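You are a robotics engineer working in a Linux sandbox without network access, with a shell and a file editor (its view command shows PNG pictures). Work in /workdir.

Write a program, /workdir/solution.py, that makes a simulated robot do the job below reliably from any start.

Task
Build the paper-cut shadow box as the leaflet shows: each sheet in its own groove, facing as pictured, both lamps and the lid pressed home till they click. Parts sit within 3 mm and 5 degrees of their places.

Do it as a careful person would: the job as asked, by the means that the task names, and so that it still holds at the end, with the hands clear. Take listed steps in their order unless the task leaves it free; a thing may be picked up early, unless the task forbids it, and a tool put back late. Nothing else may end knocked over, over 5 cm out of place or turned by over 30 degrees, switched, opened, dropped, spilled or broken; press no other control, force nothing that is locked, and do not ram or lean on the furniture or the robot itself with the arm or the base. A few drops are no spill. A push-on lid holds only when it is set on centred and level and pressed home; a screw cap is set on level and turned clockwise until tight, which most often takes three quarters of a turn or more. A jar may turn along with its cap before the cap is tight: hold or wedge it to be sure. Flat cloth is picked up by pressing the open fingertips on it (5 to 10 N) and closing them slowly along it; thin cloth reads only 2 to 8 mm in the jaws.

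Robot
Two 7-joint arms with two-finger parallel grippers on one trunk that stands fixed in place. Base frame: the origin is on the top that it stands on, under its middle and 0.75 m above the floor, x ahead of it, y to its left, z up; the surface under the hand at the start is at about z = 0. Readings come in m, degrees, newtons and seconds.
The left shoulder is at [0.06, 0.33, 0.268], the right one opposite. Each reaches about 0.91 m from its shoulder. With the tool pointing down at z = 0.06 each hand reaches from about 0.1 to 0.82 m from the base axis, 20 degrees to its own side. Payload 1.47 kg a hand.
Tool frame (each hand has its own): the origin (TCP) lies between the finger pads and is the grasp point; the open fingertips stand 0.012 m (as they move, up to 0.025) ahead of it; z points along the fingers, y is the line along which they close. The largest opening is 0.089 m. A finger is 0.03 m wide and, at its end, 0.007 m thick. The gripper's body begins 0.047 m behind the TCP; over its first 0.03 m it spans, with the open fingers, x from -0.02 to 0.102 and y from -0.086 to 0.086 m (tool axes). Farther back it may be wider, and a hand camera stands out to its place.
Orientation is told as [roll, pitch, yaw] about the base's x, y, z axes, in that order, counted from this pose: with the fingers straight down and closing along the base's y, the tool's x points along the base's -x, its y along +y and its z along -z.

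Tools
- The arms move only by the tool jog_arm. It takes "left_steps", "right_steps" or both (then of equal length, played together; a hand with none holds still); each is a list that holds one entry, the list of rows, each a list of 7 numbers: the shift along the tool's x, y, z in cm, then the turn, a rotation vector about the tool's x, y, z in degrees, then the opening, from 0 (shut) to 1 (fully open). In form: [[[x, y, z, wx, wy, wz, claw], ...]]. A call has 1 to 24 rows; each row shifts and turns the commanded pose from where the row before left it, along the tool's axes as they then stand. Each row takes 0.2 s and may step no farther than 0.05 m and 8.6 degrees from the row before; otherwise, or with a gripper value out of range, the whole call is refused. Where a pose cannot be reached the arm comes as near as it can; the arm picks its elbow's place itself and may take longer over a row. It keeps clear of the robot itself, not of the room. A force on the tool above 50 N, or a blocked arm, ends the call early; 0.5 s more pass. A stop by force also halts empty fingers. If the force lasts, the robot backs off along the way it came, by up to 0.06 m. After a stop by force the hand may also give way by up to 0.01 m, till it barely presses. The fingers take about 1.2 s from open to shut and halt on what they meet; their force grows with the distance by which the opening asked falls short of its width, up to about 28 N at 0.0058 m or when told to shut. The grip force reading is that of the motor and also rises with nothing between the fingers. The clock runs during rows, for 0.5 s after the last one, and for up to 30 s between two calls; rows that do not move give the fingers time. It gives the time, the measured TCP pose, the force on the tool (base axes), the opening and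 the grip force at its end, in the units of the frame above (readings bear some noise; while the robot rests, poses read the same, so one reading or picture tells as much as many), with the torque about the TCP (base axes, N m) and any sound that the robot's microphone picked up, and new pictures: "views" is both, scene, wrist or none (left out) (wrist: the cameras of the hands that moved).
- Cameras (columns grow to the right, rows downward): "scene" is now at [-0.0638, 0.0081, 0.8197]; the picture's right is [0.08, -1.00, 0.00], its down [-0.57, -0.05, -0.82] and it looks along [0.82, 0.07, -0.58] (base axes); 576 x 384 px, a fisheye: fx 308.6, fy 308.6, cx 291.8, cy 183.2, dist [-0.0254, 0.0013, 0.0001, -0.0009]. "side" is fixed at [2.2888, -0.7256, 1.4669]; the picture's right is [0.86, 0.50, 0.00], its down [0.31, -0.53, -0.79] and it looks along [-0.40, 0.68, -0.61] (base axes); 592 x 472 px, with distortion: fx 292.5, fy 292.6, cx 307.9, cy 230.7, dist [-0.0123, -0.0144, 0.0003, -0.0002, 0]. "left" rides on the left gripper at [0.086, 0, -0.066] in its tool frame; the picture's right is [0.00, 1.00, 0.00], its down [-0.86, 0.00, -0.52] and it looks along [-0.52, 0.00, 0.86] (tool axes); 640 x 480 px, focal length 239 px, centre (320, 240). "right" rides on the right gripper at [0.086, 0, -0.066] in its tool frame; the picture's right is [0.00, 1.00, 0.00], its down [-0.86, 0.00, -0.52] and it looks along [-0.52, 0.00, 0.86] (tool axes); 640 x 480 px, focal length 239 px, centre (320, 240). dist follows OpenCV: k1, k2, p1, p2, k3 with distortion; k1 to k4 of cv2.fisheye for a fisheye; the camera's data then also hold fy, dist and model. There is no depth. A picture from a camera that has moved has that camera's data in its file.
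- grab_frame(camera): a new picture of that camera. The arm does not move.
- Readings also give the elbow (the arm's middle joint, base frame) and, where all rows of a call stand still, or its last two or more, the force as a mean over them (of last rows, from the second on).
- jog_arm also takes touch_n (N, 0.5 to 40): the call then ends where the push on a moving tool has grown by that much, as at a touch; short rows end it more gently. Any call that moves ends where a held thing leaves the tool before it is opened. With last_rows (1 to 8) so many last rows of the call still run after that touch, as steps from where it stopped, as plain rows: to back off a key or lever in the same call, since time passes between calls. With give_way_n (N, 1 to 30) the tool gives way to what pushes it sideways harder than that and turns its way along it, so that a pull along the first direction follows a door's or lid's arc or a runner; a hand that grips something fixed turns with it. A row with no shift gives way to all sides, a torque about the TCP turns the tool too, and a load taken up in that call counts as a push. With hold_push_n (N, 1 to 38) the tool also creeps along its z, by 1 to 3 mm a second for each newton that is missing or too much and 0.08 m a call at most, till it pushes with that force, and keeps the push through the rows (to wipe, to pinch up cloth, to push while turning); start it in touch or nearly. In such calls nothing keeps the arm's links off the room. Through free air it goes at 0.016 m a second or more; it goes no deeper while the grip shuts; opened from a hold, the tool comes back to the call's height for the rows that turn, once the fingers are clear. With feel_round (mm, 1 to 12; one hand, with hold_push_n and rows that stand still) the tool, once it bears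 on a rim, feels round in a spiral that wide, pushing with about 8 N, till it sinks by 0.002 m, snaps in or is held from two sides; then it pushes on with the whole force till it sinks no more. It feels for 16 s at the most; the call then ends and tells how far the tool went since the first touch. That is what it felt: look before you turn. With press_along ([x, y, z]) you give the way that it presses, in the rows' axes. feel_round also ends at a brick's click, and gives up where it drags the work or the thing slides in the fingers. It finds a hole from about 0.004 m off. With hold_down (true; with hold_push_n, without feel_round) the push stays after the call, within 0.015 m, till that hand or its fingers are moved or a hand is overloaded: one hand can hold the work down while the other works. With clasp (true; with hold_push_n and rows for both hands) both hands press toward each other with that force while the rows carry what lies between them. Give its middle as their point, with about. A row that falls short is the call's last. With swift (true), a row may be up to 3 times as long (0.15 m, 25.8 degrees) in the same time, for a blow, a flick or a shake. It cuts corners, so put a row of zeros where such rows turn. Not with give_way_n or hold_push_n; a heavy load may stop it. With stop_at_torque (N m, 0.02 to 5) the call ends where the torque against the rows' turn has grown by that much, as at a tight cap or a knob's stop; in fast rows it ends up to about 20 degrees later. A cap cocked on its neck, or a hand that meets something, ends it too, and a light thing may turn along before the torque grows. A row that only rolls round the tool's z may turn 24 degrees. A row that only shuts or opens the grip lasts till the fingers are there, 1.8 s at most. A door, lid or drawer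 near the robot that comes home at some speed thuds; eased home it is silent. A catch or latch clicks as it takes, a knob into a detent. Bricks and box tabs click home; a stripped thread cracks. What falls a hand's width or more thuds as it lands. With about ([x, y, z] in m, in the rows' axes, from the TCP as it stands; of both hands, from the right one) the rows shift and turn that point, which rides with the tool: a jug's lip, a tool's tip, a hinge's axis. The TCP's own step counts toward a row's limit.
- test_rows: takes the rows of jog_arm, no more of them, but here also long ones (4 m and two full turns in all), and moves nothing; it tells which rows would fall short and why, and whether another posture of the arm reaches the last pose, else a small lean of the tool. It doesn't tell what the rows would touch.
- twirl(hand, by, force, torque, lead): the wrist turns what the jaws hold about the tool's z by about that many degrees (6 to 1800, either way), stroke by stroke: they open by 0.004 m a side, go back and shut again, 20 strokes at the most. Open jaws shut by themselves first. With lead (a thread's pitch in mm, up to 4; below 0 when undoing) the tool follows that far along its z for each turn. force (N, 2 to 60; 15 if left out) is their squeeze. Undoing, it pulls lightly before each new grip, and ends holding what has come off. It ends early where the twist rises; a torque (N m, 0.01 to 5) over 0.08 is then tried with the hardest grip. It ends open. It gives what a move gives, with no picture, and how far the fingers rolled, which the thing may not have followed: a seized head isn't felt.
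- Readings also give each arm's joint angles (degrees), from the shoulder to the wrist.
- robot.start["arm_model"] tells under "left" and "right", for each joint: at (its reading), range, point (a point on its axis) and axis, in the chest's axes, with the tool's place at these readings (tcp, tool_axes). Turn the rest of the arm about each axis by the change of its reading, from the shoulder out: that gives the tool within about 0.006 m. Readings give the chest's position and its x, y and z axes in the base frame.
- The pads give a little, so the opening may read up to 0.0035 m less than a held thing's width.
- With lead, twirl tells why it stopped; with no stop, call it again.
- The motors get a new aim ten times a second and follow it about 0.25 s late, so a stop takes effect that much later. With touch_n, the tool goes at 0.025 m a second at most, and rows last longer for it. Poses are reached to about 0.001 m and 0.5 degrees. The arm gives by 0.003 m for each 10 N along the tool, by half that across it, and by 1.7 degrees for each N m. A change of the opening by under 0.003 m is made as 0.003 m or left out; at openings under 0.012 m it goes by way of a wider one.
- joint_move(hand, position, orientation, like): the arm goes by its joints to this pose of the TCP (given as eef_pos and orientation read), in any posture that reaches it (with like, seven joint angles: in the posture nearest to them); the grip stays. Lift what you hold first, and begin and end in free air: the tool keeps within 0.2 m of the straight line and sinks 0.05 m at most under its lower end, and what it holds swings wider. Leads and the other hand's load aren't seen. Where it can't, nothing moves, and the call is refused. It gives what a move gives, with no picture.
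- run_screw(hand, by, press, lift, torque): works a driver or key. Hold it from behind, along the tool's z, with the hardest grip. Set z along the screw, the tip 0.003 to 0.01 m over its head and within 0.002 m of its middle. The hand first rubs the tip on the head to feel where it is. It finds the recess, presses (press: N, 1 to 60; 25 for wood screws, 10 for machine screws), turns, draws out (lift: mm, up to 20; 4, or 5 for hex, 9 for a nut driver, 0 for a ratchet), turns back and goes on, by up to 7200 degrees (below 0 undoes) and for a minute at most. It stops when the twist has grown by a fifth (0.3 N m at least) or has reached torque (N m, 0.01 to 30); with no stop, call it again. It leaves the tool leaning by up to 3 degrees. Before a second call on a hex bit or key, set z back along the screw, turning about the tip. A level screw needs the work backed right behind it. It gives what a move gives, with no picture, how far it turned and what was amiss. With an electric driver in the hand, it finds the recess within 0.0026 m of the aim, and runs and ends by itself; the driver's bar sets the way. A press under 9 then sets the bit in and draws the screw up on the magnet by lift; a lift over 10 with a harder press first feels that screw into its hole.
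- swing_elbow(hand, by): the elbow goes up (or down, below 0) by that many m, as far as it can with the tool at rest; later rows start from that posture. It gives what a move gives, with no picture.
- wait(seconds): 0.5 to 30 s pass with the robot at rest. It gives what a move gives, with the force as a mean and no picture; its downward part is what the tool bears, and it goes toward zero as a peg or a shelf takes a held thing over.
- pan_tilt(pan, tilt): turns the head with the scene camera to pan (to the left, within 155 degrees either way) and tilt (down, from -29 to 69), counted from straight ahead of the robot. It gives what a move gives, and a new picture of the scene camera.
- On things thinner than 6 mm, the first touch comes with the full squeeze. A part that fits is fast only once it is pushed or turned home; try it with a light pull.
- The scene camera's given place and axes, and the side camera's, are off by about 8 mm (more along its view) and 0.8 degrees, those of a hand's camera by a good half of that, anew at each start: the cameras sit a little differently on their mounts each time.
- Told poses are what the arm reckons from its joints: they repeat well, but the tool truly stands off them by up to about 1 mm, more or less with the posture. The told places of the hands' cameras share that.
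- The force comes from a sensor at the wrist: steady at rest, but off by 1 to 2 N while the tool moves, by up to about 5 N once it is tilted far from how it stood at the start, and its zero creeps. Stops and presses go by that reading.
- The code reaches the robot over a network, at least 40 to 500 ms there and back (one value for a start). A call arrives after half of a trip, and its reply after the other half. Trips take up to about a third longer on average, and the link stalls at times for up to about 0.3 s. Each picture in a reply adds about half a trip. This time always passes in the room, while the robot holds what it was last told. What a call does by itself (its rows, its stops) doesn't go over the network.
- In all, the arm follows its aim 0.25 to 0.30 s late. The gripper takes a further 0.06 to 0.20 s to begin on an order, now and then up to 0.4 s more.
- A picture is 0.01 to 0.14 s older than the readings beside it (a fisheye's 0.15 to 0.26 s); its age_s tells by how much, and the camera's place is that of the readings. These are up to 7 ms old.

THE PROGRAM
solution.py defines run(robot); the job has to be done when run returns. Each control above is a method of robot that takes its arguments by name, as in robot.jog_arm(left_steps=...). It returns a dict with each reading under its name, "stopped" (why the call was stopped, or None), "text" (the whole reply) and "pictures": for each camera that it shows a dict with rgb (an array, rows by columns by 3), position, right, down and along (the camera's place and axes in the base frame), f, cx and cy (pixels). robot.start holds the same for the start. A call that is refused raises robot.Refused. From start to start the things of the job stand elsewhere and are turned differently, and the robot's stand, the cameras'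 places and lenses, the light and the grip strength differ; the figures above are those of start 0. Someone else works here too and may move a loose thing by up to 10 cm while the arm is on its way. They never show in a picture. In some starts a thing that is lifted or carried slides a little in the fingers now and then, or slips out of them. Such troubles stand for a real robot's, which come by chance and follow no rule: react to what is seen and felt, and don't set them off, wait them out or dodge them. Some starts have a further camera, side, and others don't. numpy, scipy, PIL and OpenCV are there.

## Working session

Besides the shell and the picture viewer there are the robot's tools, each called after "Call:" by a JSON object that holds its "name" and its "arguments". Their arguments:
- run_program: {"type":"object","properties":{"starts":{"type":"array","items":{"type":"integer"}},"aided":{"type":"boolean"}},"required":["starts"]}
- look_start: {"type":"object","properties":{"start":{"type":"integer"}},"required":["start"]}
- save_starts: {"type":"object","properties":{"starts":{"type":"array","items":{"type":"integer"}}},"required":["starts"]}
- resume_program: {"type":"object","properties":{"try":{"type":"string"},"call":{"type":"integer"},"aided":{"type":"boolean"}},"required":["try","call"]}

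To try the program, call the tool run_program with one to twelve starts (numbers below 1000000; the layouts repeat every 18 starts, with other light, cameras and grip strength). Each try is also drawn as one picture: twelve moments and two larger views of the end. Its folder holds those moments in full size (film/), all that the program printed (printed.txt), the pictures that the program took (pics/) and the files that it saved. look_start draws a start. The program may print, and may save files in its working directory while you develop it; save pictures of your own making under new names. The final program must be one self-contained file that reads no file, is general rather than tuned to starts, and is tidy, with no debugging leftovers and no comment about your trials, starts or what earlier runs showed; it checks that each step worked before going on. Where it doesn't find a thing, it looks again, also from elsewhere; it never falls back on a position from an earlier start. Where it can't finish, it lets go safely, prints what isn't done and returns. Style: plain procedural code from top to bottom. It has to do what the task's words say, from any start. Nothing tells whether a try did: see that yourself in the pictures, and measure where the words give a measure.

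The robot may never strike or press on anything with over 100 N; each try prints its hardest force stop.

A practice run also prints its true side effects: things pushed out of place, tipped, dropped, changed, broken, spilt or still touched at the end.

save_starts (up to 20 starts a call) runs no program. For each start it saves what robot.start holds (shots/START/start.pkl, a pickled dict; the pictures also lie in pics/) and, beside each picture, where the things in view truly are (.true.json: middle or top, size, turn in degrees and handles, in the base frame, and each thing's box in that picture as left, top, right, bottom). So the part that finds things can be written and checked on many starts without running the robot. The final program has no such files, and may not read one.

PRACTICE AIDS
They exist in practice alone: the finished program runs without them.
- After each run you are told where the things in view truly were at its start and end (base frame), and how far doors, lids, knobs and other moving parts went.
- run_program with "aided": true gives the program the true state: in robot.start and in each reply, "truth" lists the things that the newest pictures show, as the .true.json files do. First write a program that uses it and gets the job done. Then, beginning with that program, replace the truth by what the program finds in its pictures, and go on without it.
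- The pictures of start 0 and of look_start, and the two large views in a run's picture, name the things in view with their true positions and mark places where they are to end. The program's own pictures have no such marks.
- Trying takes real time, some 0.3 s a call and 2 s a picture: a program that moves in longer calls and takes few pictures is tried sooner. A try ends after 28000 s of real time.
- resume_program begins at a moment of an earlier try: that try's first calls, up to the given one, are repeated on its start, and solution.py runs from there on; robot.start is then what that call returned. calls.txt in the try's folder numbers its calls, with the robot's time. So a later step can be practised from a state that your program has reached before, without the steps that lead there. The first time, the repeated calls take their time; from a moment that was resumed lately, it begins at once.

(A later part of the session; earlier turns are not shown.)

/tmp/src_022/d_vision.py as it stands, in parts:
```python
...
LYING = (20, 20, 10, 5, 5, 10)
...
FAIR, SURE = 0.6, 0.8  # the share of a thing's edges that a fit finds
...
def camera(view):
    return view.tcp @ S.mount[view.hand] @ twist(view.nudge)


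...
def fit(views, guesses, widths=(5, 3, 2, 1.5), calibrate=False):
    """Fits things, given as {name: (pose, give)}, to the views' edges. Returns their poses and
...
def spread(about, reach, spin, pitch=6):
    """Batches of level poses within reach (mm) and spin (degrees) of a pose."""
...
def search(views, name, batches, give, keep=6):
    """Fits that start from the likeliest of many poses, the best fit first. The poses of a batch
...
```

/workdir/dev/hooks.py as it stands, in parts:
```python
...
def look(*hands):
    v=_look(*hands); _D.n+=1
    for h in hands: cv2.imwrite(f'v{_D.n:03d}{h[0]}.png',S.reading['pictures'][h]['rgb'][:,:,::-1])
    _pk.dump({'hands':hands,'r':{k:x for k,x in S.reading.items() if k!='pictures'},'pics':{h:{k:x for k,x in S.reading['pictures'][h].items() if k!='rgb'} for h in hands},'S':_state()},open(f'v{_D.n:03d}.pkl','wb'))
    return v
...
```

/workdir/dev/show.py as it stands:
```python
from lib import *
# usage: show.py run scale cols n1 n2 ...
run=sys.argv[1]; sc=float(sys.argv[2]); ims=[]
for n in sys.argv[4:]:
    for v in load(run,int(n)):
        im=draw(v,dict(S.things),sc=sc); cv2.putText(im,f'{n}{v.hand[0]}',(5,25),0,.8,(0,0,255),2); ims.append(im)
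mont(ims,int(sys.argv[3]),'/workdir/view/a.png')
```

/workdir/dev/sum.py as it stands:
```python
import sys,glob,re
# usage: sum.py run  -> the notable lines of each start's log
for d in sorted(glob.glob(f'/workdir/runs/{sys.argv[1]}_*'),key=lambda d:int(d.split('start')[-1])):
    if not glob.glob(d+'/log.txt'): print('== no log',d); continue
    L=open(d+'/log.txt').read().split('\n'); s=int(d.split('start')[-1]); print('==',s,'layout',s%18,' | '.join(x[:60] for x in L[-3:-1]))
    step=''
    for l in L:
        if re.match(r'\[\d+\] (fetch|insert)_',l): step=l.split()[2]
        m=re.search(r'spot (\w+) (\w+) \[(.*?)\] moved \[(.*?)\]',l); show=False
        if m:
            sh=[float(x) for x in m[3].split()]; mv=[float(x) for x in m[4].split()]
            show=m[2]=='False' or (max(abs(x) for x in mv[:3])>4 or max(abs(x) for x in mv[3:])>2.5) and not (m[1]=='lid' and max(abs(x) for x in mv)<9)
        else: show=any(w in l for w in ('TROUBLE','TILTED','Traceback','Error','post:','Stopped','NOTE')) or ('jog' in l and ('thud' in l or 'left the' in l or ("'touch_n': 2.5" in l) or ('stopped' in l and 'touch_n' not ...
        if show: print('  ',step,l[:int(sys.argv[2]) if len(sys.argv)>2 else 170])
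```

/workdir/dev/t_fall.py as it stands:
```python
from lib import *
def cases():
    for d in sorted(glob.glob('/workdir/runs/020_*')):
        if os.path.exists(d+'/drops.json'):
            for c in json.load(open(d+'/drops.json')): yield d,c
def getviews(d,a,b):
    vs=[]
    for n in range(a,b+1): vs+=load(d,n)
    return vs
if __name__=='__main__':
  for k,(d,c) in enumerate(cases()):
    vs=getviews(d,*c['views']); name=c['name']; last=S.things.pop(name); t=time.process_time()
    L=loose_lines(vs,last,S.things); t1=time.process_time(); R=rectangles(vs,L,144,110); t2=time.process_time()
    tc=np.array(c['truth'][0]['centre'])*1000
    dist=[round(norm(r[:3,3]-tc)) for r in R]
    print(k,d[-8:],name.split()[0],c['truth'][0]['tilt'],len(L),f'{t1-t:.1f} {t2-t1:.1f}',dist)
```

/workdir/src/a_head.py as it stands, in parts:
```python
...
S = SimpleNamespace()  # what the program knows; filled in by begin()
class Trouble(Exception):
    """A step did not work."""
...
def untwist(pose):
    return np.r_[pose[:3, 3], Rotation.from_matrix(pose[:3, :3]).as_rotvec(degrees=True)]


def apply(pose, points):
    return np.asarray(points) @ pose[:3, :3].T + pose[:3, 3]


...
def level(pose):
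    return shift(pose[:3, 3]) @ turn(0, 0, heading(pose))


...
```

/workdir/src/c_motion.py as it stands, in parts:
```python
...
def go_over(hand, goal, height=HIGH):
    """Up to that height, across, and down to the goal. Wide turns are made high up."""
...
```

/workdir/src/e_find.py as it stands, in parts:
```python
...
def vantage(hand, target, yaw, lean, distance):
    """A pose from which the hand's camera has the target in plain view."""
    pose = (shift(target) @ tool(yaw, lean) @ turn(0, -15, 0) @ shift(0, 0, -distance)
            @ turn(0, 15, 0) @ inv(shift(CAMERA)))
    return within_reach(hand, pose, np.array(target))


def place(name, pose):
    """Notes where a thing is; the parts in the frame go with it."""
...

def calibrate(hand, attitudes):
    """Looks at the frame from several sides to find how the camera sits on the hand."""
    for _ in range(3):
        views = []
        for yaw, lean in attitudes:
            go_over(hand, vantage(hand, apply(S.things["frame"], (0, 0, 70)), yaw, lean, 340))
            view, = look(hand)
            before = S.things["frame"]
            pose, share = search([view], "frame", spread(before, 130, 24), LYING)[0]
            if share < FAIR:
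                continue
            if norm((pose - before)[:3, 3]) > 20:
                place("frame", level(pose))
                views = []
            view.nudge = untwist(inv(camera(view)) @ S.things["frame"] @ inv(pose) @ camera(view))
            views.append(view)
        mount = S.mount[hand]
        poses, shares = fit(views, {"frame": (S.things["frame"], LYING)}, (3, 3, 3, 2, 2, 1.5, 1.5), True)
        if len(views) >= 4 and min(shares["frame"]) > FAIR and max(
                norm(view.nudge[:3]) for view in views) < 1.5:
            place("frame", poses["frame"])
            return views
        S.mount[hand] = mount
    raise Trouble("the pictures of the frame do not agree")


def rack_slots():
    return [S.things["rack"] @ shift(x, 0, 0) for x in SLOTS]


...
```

Call:
{"name": "run_program", "arguments": {"starts": [22,18,19,21,24,26,28,31]}}

```text
start 22: the program ran to its end; ended at 423 s after 244 calls; force stops 0; side effects: none; picture: runs/024_start22/film.png
truly, at the start (base frame, m): grooved frame middle [0.56, 0.051, 0.074], turned 93.0 degrees; gold-edged pane middle [0.609, -0.187, 0.067], turned 93.0 degrees; black fir cutout middle [0.519, -0.192, 0.067], turned 93.0 degrees; blue boat cutout middle [0.699, -0.182, 0.067], turned 93.0 degrees; green hill cutout middle [0.474, -0.195, 0.067], turned 93.0 degrees; purple mountain cutout middle [0.654, -0.184, 0.067], turned 93.0 degrees; orange sunset cutout middle [0.564, -0.189, 0.067], turned 93.0 degrees; white diffuser middle [0.429, -0.197, 0.067], turned 93.0 degrees; battery lamp middle [0.429, 0.234, 0.061], turned 93.0 degrees; battery lamp middle [0.424, 0.323, 0.061], turned 93.0 degrees; oak lid middle [0.596, 0.288, 0.031], turned 93.0 degrees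; tied bouquet middle [0.087, -0.622, 0.221], turned 90.0 degrees; leaflet middle [0.22, -0.042, 0.133], turned 89.0 degrees; glass jar middle [0.103, -0.615, 0.079], turned 90.0 degrees; shadow box board middle [0.55, 0.05, 0.021], turned 93.0 degrees; red t-shirt middle [0.582, -0.719, 0.032], its own corners (two of the hem, then the upper outer ends) [[0.66, -0.709, 0.001], [0.589, -0.722, 0.001], [0.527, -0.623, 0.001], [0.641, -0.792, 0.001]], the middle of its top edge [0.497, -0.701, 0.005], 20% lying open
truly, at the end (base frame, m): grooved frame middle [0.561, 0.051, 0.074], turned 93.0 degrees; gold-edged pane middle [0.618, 0.054, 0.079], turned 93.0 degrees; black fir cutout middle [0.606, 0.054, 0.079], turned 93.0 degrees; blue boat cutout middle [0.592, 0.052, 0.079], turned 93.0 degrees; green hill cutout middle [0.58, 0.052, 0.079], turned 93.0 degrees; purple mountain cutout middle [0.567, 0.052, 0.079], turned 93.0 degrees; orange sunset cutout middle [0.554, 0.05, 0.079], turned 93.0 degrees; white diffuser middle [0.541, 0.05, 0.079], turned 93.0 degrees; oak lid middle [0.561, 0.051, 0.147], turned 93.0 degrees
The shadow box is built.

start 18: the program ran to its end; ended at 442 s after 268 calls; force stops 0; side effects: none; picture: runs/024_start18/film.png
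truly, at the start (base frame, m): grooved frame middle [0.61, 0.051, 0.074], turned 93.0 degrees; gold-edged pane middle [0.659, -0.187, 0.067], turned 93.0 degrees; black fir cutout middle [0.569, -0.192, 0.067], turned 93.0 degrees; blue boat cutout middle [0.749, -0.182, 0.067], turned 93.0 degrees; green hill cutout middle [0.524, -0.195, 0.067], turned 93.0 degrees; purple mountain cutout middle [0.704, -0.184, 0.067], turned 93.0 degrees; orange sunset cutout middle [0.614, -0.19, 0.067], turned 93.0 degrees; white diffuser middle [0.479, -0.197, 0.067], turned 93.0 degrees; battery lamp middle [0.479, 0.233, 0.061], turned 93.0 degrees; battery lamp middle [0.474, 0.323, 0.061], turned 93.0 degrees; oak lid middle [0.614, 0.305, 0.031], turned 162.0 degrees; leaflet middle [0.288, 0.101, 0.133], turned 97.0 degrees; shadow box board middle [0.6, 0.05, 0.021], turned 93.0 degrees
truly, at the end (base frame, m): grooved frame middle [0.61, 0.051, 0.074], turned 93.0 degrees; gold-edged pane middle [0.668, 0.055, 0.079], turned 93.0 degrees; black fir cutout middle [0.656, 0.053, 0.079], turned 93.0 degrees; blue boat cutout middle [0.642, 0.052, 0.079], turned 93.0 degrees; green hill cutout middle [0.63, 0.051, 0.079], turned 93.0 degrees; purple mountain cutout middle [0.617, 0.051, 0.079], turned 93.0 degrees; orange sunset cutout middle [0.604, 0.05, 0.079], turned 93.0 degrees; white diffuser middle [0.591, 0.048, 0.079], turned 93.0 degrees; battery lamp middle [0.569, 0.012, 0.073], turned 101.0 degrees; battery lamp middle [0.564, 0.084, 0.073], turned 93.0 degrees; oak lid middle [0.61, 0.051, 0.148], turned 93.0 degrees; leaflet middle [0.288, 0.101, 0.133], turned 97.0 degrees; tied bouquet middle [0.134, -0.62, 0.221], turned 91.0 degrees
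The shadow box is built.

start 19: the program ran to its end; ended at 436 s after 253 calls; force stops 0; side effects: none; picture: runs/024_start19/film.png
truly, at the start (base frame, m): grooved frame middle [0.51, 0.051, 0.074], turned 93.0 degrees; gold-edged pane middle [0.559, -0.187, 0.067], turned 93.0 degrees; black fir cutout middle [0.469, -0.192, 0.067], turned 93.0 degrees; blue boat cutout middle [0.649, -0.182, 0.067], turned 93.0 degrees; green hill cutout middle [0.424, -0.195, 0.067], turned 93.0 degrees; purple mountain cutout middle [0.604, -0.184, 0.067], turned 93.0 degrees; orange sunset cutout middle [0.514, -0.189, 0.067], turned 93.0 degrees; white diffuser middle [0.379, -0.197, 0.067], turned 93.0 degrees; battery lamp middle [0.379, 0.234, 0.061], turned 93.0 degrees; battery lamp middle [0.374, 0.323, 0.061], turned 93.0 degrees; oak lid middle [0.555, 0.278, 0.031], turned -90.0 degrees; tied bouquet middle [0.037, -0.622, 0.221], turned 90.0 degrees; shadow box board middle [0.5, 0.05, 0.021], turned 93.0 degrees; leaflet middle [0.187, 0.017, 0.133], turned 94.0 degrees; red t-shirt middle [0.532, -0.719, 0.032], its own corners (two of the hem, then the upper outer ends) [[0.61, -0.709, 0.001], [0.539, -0.722, 0.001], [0.477, -0.623, 0.001], [0.591, -0.792, 0.001]], the middle of its top edge [0.447, -0.701, 0.005], 20% lying open; glass jar middle [0.053, -0.615, 0.079], turned 90.0 degrees
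truly, at the end (base frame, m): grooved frame middle [0.511, 0.051, 0.074], turned 93.0 degrees; gold-edged pane middle [0.569, 0.054, 0.079], turned 93.0 degrees; black fir cutout middle [0.556, 0.054, 0.079], turned 93.0 degrees; blue boat cutout middle [0.543, 0.053, 0.079], turned 94.0 degrees; green hill cutout middle [0.53, 0.052, 0.079], turned 94.0 degrees; purple mountain cutout middle [0.517, 0.051, 0.079], turned 93.0 degrees; orange sunset cutout middle [0.504, 0.051, 0.079], turned 93.0 degrees; white diffuser middle [0.491, 0.05, 0.079], turned 93.0 degrees; oak lid middle [0.511, 0.051, 0.148], turned -86.0 degrees
The shadow box is built.

start 21: the program ran to its end; ended at 493 s after 256 calls; force stops 0; side effects: none; picture: runs/024_start21/film.png
truly, at the start (base frame, m): grooved frame middle [0.56, 0.051, 0.074], turned 93.0 degrees; gold-edged pane middle [0.609, -0.187, 0.067], turned 93.0 degrees; black fir cutout middle [0.519, -0.192, 0.067], turned 93.0 degrees; blue boat cutout middle [0.699, -0.182, 0.067], turned 93.0 degrees; green hill cutout middle [0.474, -0.195, 0.067], turned 93.0 degrees; purple mountain cutout middle [0.654, -0.184, 0.067], turned 93.0 degrees; orange sunset cutout middle [0.564, -0.189, 0.067], turned 93.0 degrees; white diffuser middle [0.429, -0.197, 0.067], turned 93.0 degrees; battery lamp middle [0.429, 0.234, 0.061], turned 93.0 degrees; battery lamp middle [0.424, 0.323, 0.061], turned 93.0 degrees; oak lid middle [0.596, 0.288, 0.031], turned 93.0 degrees; red t-shirt middle [0.582, -0.719, 0.032], its own corners (two of the hem, then the upper outer ends) [[0.66, -0.709, 0.001], [0.589, -0.722, 0.001], [0.527, -0.623, 0.001], [0.641, -0.792, 0.001]], the middle of its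 top edge [0.497, -0.701, 0.005], 20% lying open; tied bouquet middle [0.087, -0.622, 0.221], turned 90.0 degrees; leaflet middle [0.208, -0.022, 0.133], turned 102.0 degrees; glass jar middle [0.103, -0.615, 0.079], turned 90.0 degrees; bead spoon middle [0.441, -0.998, 0.007], turned -178.0 degrees
truly, at the end (base frame, m): grooved frame middle [0.56, 0.051, 0.074], turned 93.0 degrees; gold-edged pane middle [0.618, 0.053, 0.079], turned 93.0 degrees; black fir cutout middle [0.606, 0.053, 0.079], turned 93.0 degrees; blue boat cutout middle [0.592, 0.053, 0.079], turned 93.0 degrees; green hill cutout middle [0.579, 0.052, 0.079], turned 94.0 degrees; purple mountain cutout middle [0.566, 0.05, 0.079], turned 94.0 degrees; orange sunset cutout middle [0.554, 0.049, 0.079], turned 93.0 degrees; white diffuser middle [0.541, 0.049, 0.079], turned 93.0 degrees; oak lid middle [0.56, 0.051, 0.147], turned 93.0 degrees
The shadow box is built.

start 24: the program ran to its end; ended at 95 s after 43 calls; force stops 0; side effects: none; picture: runs/024_start24/film.png
truly, at the start (base frame, m): grooved frame middle [0.61, 0.001, 0.074], turned 93.0 degrees; gold-edged pane middle [0.659, -0.237, 0.067], turned 93.0 degrees; black fir cutout middle [0.569, -0.242, 0.067], turned 93.0 degrees; blue boat cutout middle [0.749, -0.232, 0.067], turned 93.0 degrees; green hill cutout middle [0.524, -0.245, 0.067], turned 93.0 degrees; purple mountain cutout middle [0.704, -0.234, 0.067], turned 93.0 degrees; orange sunset cutout middle [0.614, -0.24, 0.067], turned 93.0 degrees; white diffuser middle [0.479, -0.247, 0.067], turned 93.0 degrees; battery lamp middle [0.479, 0.183, 0.061], turned 93.0 degrees; battery lamp middle [0.474, 0.273, 0.061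], turned 93.0 degrees; oak lid middle [0.691, 0.292, 0.03], turned 88.0 degrees; leaflet middle [0.268, 0.073, 0.133], turned 88.0 degrees; shadow box board middle [0.6, 0.0, 0.021], turned 93.0 degrees; tied bouquet middle [0.137, -0.672, 0.221], turned 90.0 degrees
truly, at the end (base frame, m): grooved frame middle [0.61, 0.001, 0.074], turned 93.0 degrees; gold-edged pane middle [0.659, -0.237, 0.067], turned 93.0 degrees; black fir cutout middle [0.569, -0.242, 0.067], turned 93.0 degrees; blue boat cutout middle [0.749, -0.232, 0.067], turned 93.0 degrees; green hill cutout middle [0.524, -0.245, 0.067], turned 93.0 degrees; purple mountain cutout middle [0.704, -0.234, 0.067], turned 93.0 degrees; orange sunset cutout middle [0.614, -0.24, 0.067], turned 93.0 degrees; white diffuser middle [0.479, -0.247, 0.067], turned 93.0 degrees; battery lamp middle [0.479, 0.183, 0.061], turned 93.0 degrees; battery lamp middle [0.474, 0.273, 0.061], turned 93.0 degrees; oak lid middle [0.691, 0.292, 0.03], turned 88.0 degrees; leaflet middle [0.268, 0.073, 0.133], turned 88.0 degrees; tied bouquet middle [0.137, -0.672, 0.221], turned 90.0 degrees
Not done: first lamp, second lamp, white diffuser, orange sunset, purple mountain, green hill, blue boat, black fir, gold pane, lid

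start 26: the program ran to its end; ended at 520 s after 266 calls; force stops 0; side effects: none; picture: runs/024_start26/film.png
truly, at the start (base frame, m): grooved frame middle [0.56, 0.001, 0.074], turned 93.0 degrees; gold-edged pane middle [0.609, -0.237, 0.067], turned 93.0 degrees; black fir cutout middle [0.519, -0.242, 0.067], turned 93.0 degrees; blue boat cutout middle [0.699, -0.232, 0.067], turned 93.0 degrees; green hill cutout middle [0.474, -0.245, 0.067], turned 93.0 degrees; purple mountain cutout middle [0.654, -0.234, 0.067], turned 93.0 degrees; orange sunset cutout middle [0.564, -0.239, 0.067], turned 93.0 degrees; white diffuser middle [0.429, -0.247, 0.067], turned 93.0 degrees; battery lamp middle [0.429, 0.184, 0.061], turned 93.0 degrees; battery lamp middle [0.424, 0.273, 0.061], turned 93.0 degrees; oak lid middle [0.626, 0.226, 0.031], turned 11.0 degrees; leaflet middle [0.228, 0.034, 0.133], turned 86.0 degrees; shadow box board middle [0.55, 0.0, 0.021], turned 93.0 degrees
truly, at the end (base frame, m): grooved frame middle [0.561, 0.001, 0.074], turned 93.0 degrees; gold-edged pane middle [0.619, 0.005, 0.079], turned 93.0 degrees; black fir cutout middle [0.606, 0.003, 0.079], turned 94.0 degrees; blue boat cutout middle [0.594, 0.002, 0.079], turned 93.0 degrees; green hill cutout middle [0.581, 0.002, 0.079], turned 93.0 degrees; purple mountain cutout middle [0.567, 0.0, 0.079], turned 94.0 degrees; orange sunset cutout middle [0.554, 0.0, 0.079], turned 93.0 degrees; white diffuser middle [0.542, 0.0, 0.079], turned 93.0 degrees; battery lamp middle [0.519, -0.038, 0.073], turned 93.0 degrees; battery lamp middle [0.515, 0.034, 0.073], turned 93.0 degrees; oak lid middle [0.562, 0.001, 0.148], turned -87.0 degrees
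The shadow box is built.

start 28: the program ran to its end; ended at 456 s after 268 calls; force stops 0; side effects: none; picture: runs/024_start28/film.png
truly, at the start (base frame, m): grooved frame middle [0.56, 0.051, 0.074], turned 93.0 degrees; gold-edged pane middle [0.609, -0.187, 0.067], turned 93.0 degrees; black fir cutout middle [0.519, -0.192, 0.067], turned 93.0 degrees; blue boat cutout middle [0.699, -0.182, 0.067], turned 93.0 degrees; green hill cutout middle [0.474, -0.195, 0.067], turned 93.0 degrees; purple mountain cutout middle [0.654, -0.184, 0.067], turned 93.0 degrees; orange sunset cutout middle [0.564, -0.19, 0.067], turned 93.0 degrees; white diffuser middle [0.429, -0.197, 0.067], turned 93.0 degrees; battery lamp middle [0.429, 0.233, 0.061], turned 93.0 degrees; battery lamp middle [0.424, 0.323, 0.061], turned 93.0 degrees; oak lid middle [0.614, 0.257, 0.031], turned 20.0 degrees; tied bouquet middle [0.087, -0.622, 0.221], turned 90.0 degrees; leaflet middle [0.207, -0.002, 0.133], turned 97.0 degrees; glass jar middle [0.103, -0.615, 0.079], turned 90.0 degrees; red t-shirt middle [0.581, -0.719, 0.032], its own corners (two of the hem, then the upper outer ends) [[0.66, -0.71, 0.001], [0.589, -0.722, 0.001], [0.526, -0.623, 0.001], [0.64, -0.792, 0.001]], the middle of its top edge [0.496, -0.701, 0.005], 20% lying open
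truly, at the end (base frame, m): grooved frame middle [0.561, 0.05, 0.074], turned 93.0 degrees; gold-edged pane middle [0.619, 0.053, 0.079], turned 93.0 degrees; black fir cutout middle [0.606, 0.054, 0.079], turned 93.0 degrees; blue boat cutout middle [0.593, 0.052, 0.079], turned 93.0 degrees; green hill cutout middle [0.58, 0.051, 0.079], turned 93.0 degrees; purple mountain cutout middle [0.567, 0.051, 0.079], turned 93.0 degrees; orange sunset cutout middle [0.554, 0.05, 0.079], turned 93.0 degrees; white diffuser middle [0.541, 0.05, 0.079], turned 93.0 degrees; oak lid middle [0.561, 0.051, 0.148], turned -87.0 degrees
The shadow box is built.

start 31: the program ran to its end; ended at 436 s after 260 calls; force stops 0; side effects: none; picture: runs/024_start31/film.png
truly, at the start (base frame, m): grooved frame middle [0.61, 0.051, 0.074], turned 93.0 degrees; gold-edged pane middle [0.659, -0.187, 0.067], turned 93.0 degrees; black fir cutout middle [0.569, -0.192, 0.067], turned 93.0 degrees; blue boat cutout middle [0.749, -0.182, 0.067], turned 93.0 degrees; green hill cutout middle [0.524, -0.195, 0.067], turned 93.0 degrees; purple mountain cutout middle [0.704, -0.184, 0.067], turned 93.0 degrees; orange sunset cutout middle [0.614, -0.19, 0.067], turned 93.0 degrees; white diffuser middle [0.479, -0.197, 0.067], turned 93.0 degrees; battery lamp middle [0.479, 0.233, 0.061], turned 93.0 degrees; battery lamp middle [0.474, 0.323, 0.061], turned 93.0 degrees; oak lid middle [0.703, 0.333, 0.03], turned -78.0 degrees; leaflet middle [0.286, 0.089, 0.133], turned 89.0 degrees
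truly, at the end (base frame, m): grooved frame middle [0.612, 0.05, 0.074], turned 94.0 degrees; gold-edged pane middle [0.67, 0.053, 0.079], turned 94.0 degrees; black fir cutout middle [0.657, 0.054, 0.079], turned 94.0 degrees; blue boat cutout middle [0.644, 0.051, 0.079], turned 94.0 degrees; green hill cutout middle [0.631, 0.052, 0.079], turned 94.0 degrees; purple mountain cutout middle [0.617, 0.051, 0.079], turned 94.0 degrees; orange sunset cutout middle [0.605, 0.05, 0.079], turned 94.0 degrees; white diffuser middle [0.592, 0.048, 0.079], turned 94.0 degrees; battery lamp middle [0.57, 0.012, 0.073], turned 93.0 degrees; battery lamp middle [0.565, 0.083, 0.073], turned 93.0 degrees; oak lid middle [0.612, 0.051, 0.148], turned -86.0 degrees; tied bouquet middle [0.137, -0.622, 0.221], turned 90.0 degrees; leaflet middle [0.286, 0.089, 0.133], turned 89.0 degrees
The shadow box is built.
```

```bash
cd /workdir; python dev/sum.py 024 200 | cut -c1-230; cut -c1-220 runs/024_start24/log.txt | tail -22
```

```text
== 18 layout 0 The shadow box is built. | rss 309 cpu 17 el [404, 479] t 442
   orange [224]   v31 spot orange True [93. 85.] moved [ 0.1 -1.3 -6.7 -0.6 -0.  -0.1] 0.0s
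   lid [416]   v58 spot frame True [78. 61.] moved [-5.1 -1.3 -1.  -0.1  0.2  0.4] 0.5s
   lid [418]   v59 spot frame True [74. 96.] moved [ 5.  -0.4 -0.8  0.1 -0.3 -0.3] 0.6s
== 19 layout 1 The shadow box is built. | rss 309 cpu 15 el [385, 356] t 436
== 21 layout 3 The shadow box is built. | rss 309 cpu 14 el [451, 389] t 493
== 22 layout 4 The shadow box is built. | rss 310 cpu 12 el [392, 353] t 422
== 24 layout 6 Not done: first lamp, second lamp, white diffuser, orange su | rss 199 cpu 7 el [362, 327] t 94
    Stopped: the pictures of the frame do not agree.
== 26 layout 8 The shadow box is built. | rss 310 cpu 18 el [394, 475] t 520
   green [301]   jog r {} [ 474.1 -255.3  249.8] F [0.2, -0.1, 0.2] T [0.0, 0.05, 0.0] op 0.0 ['stopped in row 4 (right hand): the held thing left the tool; the commanded pose is now the measured one']
   green [301]   TROUBLE in fetch_sheet : the green hill is not where it was
   green [326]   NOTE found green hill in frame axes [-100.  -238.6   -0.6   -0.1   -0.4    0.6] v37 None
== 28 layout 10 The shadow box is built. | rss 310 cpu 18 el [451, 369] t 456
   white [179]   jog r {} [ 428.5 -207.8  241.1] F [0.2, -0.3, -0.1] T [0.06, 0.04, 0.01] op 0.0 ['stopped in row 4 (right hand): the held thing left the tool; the commanded pose is now the measured one']
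   white [179]   TROUBLE in fetch_sheet : the white diffuser is not where it was
   white [201]   NOTE found white diffuser in frame axes [-144.9 -238.6   -0.     0.1   -2.2    0.1] v25 None
== 31 layout 13 The shadow box is built. | rss 309 cpu 14 el [450, 452] t 436
[7]   swing right False [-60. -32.  45. 120.  22.  85. 158.] -> [ -9. -11.   3. 112.   1.  79. -96.] [ 0.  0.  1. -0.  0. -0.] []
[8] seek left frame
[40]   swing left False [ 59.  44. -48.  44.  24.  98. 116.] -> [  45.    3.   -6.  100.  -14.   61. -136.] [ 0. -0. -0.  0. -0. -0.] []
[67]   swing left False [ 57.  42. -41.  44.  18.  97. 118.] -> [  42.    4.   -3.  100.  -14.   61. -136.] [ 0. -0.  0. -0. -0. -0.] []
Stopped: the pictures of the frame do not agree.
[92]   swing left False [ 53.  40. -31.  46.  11.  95. 121.] -> [ -4. -11.  -1. 112.   0.  79. -95.] [ 0.  0. -0.  0.  0. -0.] []
Not done: first lamp, second lamp, white diffuser, orange sunset, purple mountain, green hill, blue boat, black fir, gold pane, lid
rss 199 cpu 7 el [362, 327] t 94
```

```bash
cd /workdir/dev; ls ../runs/024_start24/*.png | wc -l; python show.py 024_start24 0.75 4 1 2 3 4 5 6 7 8
```

```text
17
```

View /workdir/view/a.png

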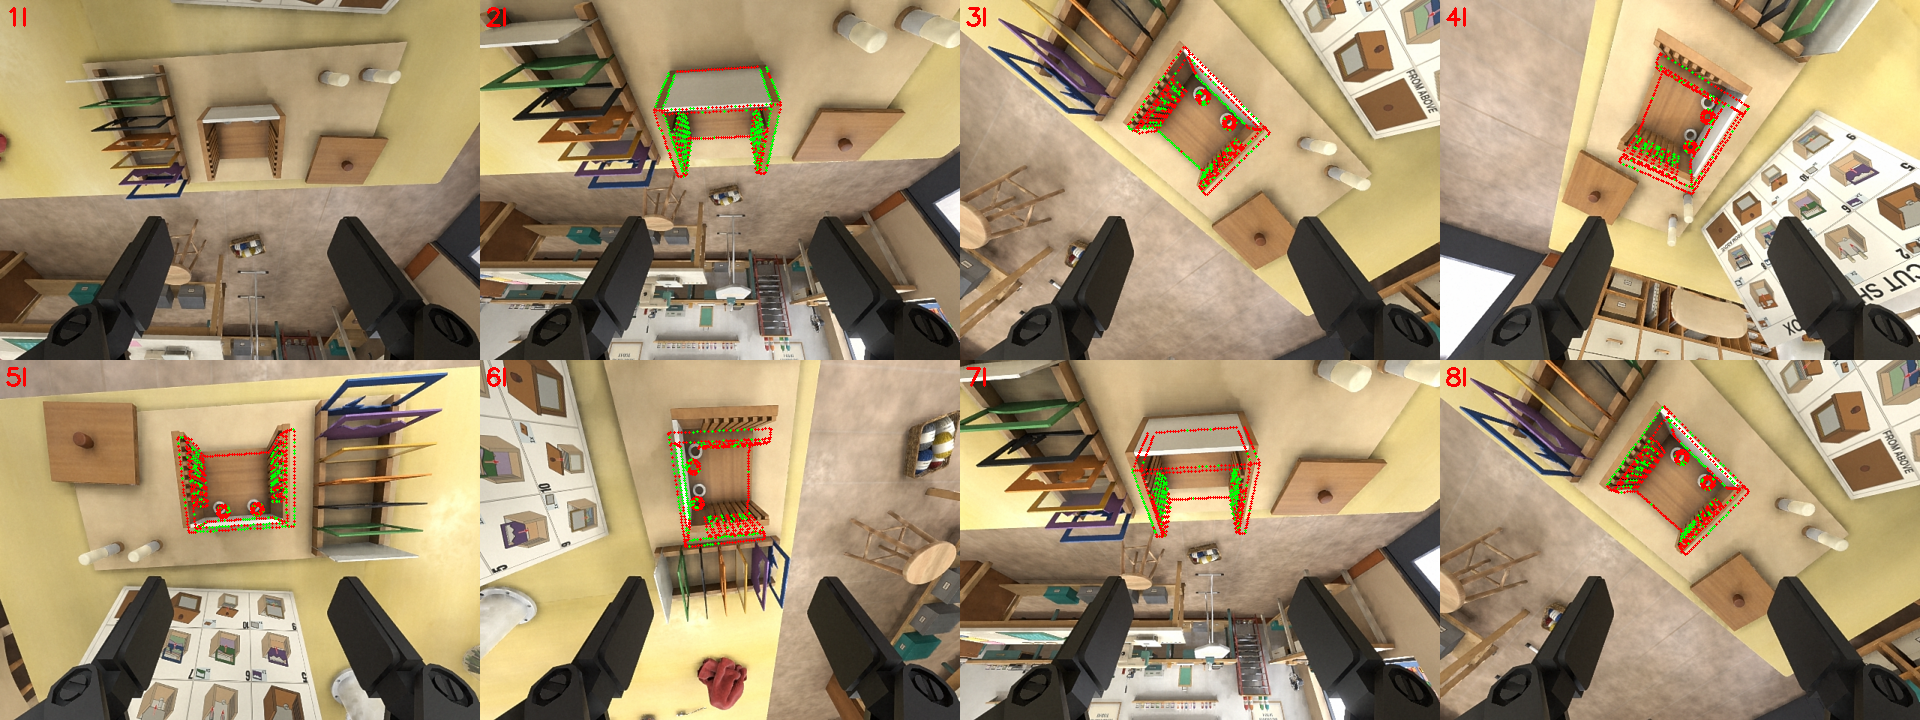

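```bash
cd /workdir/dev; cat > t.py <<'E'
from t_fall import *
for a in (2,7,12):
    vs=getviews('024_start24',a,a+4); ps=[]
    for v in vs:
        pose, share = search([v], "frame", spread(S.things['frame'], 130, 24), LYING)[0]; ps.append(pose)
        print(untwist(pose).round(1),round(share,2))
    S.things['frame']=level(ps[-1]); m=S.mount['left']
    for v,pose in zip(vs,ps): v.nudge = untwist(inv(camera(v)) @ S.things["frame"] @ inv(pose) @ camera(v))
    poses, shares = fit(vs, {"frame": (S.things["frame"], LYING)}, (3, 3, 3, 2, 2, 1.5, 1.5), True)
    print('->',untwist(poses['frame']),shares,untwist(inv(m)@S.mount['left']),[norm(v.nudge[:3]).round(2) for v in vs])
E
python t.py; grep -h calibrated ../runs/0{19,2}*/log.txt | awk -F'[][]' '{print $4}' | python -c "
import sys,numpy as np
a=np.array([l.split() for l in sys.stdin],float); print(a.std(0).round(2),abs(a).max(0),len(a))"
```

```text
[594.6   8.9  15.1   0.1   0.7   3. ] 0.93
[596.4  -0.2  22.8  -0.5   0.6   3. ] 0.94
[610.6 -14.2  20.9  -0.6  -0.3   3. ] 0.91
[619.1  -6.4  24.2  -0.   -0.6   3. ] 0.95
[616.5  13.8  23.1   0.8  -0.1   3.2] 0.94
-> [610.28   1.26  10.9    0.04   0.03   3.05] {'frame': array([0.94, 0.94, 0.92, 0.95, 0.94])} [-7.23  1.77 13.51 -0.71 -0.04 -0.05] [np.float64(0.15), np.float64(0.11), np.float64(0.13), np.float64(0.14), np.float64(0.07)]
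[594.1   8.7  15.2   0.2   0.8   3. ] 0.94
[596.8  -0.2  23.   -0.5   0.6   3. ] 0.94
[610.4 -14.2  20.7  -0.6  -0.2   3. ] 0.95
[619.2  -6.2  24.4   0.1  -0.7   3.1] 0.95
[616.3  13.9  23.1   0.8  -0.1   3.2] 0.96
-> [610.21   1.31  10.3    0.06   0.04   3.19] {'frame': array([0.95, 0.94, 0.95, 0.94, 0.95])} [-7.32  1.43 14.05 -0.73  0.03 -0.15] [np.float64(0.18), np.float64(0.08), np.float64(0.08), np.float64(0.12), np.float64(0.08)]
[593.9   8.6  15.    0.1   0.8   3. ] 0.95
[596.9  -0.5  22.8  -0.5   0.6   3. ] 0.94
[609.8 -14.1  20.9  -0.6  -0.2   3. ] 0.95
[619.6  -5.9  24.6   0.   -0.7   3. ] 0.94
[616.6  14.2  22.8   0.8  -0.1   3.2] 0.93
-> [610.13   1.36  10.87   0.06   0.05   3.17] {'frame': array([0.96, 0.94, 0.93, 0.94, 0.93])} [-7.12  1.79 13.54 -0.73 -0.02 -0.15] [np.float64(0.18), np.float64(0.12), np.float64(0.14), np.float64(0.09), np.float64(0.07)]
[2.38 2.56 6.3  0.27 0.28 0.27] [ 8.6  6.4 16.2  0.6  0.7  0.8] 62
```

```bash
cd /workdir; cat > /tmp/ed.py <<'E'
E_='/workdir/src/e_find.py'
s=open(E_).read(); a=s.index('def calibrate('); b=s.index('def rack_slots(')
s=s[:a]+'''def calibrate(hand, attitudes):
    """Looks at the frame from several sides to find how the camera sits on the hand."""
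    for _ in range(4):
        views, seen = [], []
        for yaw, lean in attitudes:
            go_over(hand, vantage(hand, apply(S.things["frame"], (0, 0, 70)), yaw, lean, 340))
            view, = look(hand)
            pose, share = search([view], "frame", spread(S.things["frame"], 130, 24), LYING)[0]
            if share > FAIR:
                place("frame", level(pose))
                views.append(view)
                seen.append(pose)
        if len(views) < 4:
            continue
        for view, pose in zip(views, seen):
            view.nudge = untwist(inv(camera(view)) @ S.things["frame"] @ inv(pose) @ camera(view))
        mount = S.mount[hand]
        poses, shares = fit(views, {"frame": (S.things["frame"], LYING)}, (3, 3, 3, 2, 2, 1.5, 1.5), True)
        if min(shares["frame"]) > FAIR and max(norm(view.nudge[:3]) for view in views) < 1:
            place("frame", poses["frame"])
            return views
        S.mount[hand] = mount
    raise Trouble("the pictures of the frame do not agree")


'''+s[b:]
open(E_,'w').write(s)
E
python /tmp/ed.py; grep -A14 "insert_lid" runs/024_start18/log.txt | cut -c1-200; cd dev; python show.py 024_start18 1 2 58 59
```

```text
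[409] insert_lid lid
[414]   v57 spot frame True [69. 96.] moved [-0.2  1.7 -0.5  0.   0.  -0.1] 0.0s
[414]   v57 spot lid True [78. 95.] moved [ 0.1 -0.1  0.5  0.  -0.2  0.1] 0.0s
[414]   rel home [ 0.9 -2.3 19.5  0.1 -0.4  0.5] frame [610.9  52.2  12.1   0.    0.1   3.1]
[416]   v58 spot frame True [78. 61.] moved [-5.1 -1.3 -1.  -0.1  0.2  0.4] 0.5s
[416]   v58 spot lid True [75. 78.] moved [ 0.  -0.1 -0.  -0.   0.   0. ] 0.0s
[416]   rel home [ 4.6 -0.6 20.2  0.3 -0.2 -0.3] frame [605.8  51.9  11.8  -0.1   0.3   3.4]
[418]   v59 spot frame True [74. 96.] moved [ 5.  -0.4 -0.8  0.1 -0.3 -0.3] 0.6s
[418]   v59 spot lid True [81. 99.] moved [ 0.1 -0.1  0.  -0.  -0.   0. ] 0.0s
[418]   rel home [-4.3  0.6 19.3  0.2  0.2  0. ] frame [610.8  51.9  12.1  -0.1   0.    3.1]
[420]   v60 spot frame True [76. 97.] moved [ 0.3 -0.1 -1.1  0.  -0.1 -0. ] 0.0s
[420]   v60 spot lid True [77. 94.] moved [-0.  -0.1  0.   0.  -0.  -0. ] 0.0s
[420]   rel home [-0.  -0.2 20.2  0.2  0.1 -0.1] frame [611.1  52.3  12.1  -0.1  -0.    3.1]
[424]   jog l {'touch_n': 4} [611.5  51.6 170.6] F [0.5, -1.2, -1.2] T [0.0, 0.01, 0.01] op 25.5 ['stopped in row 1']
[431]   jog l {'touch_n': 3} [610.9  53.2 193.2] F [-0.6, 0.2, 0.8] T [0.01, -0.02, 0.0] op 0.0 ['heard: snap', 'stopped in row 6']
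```

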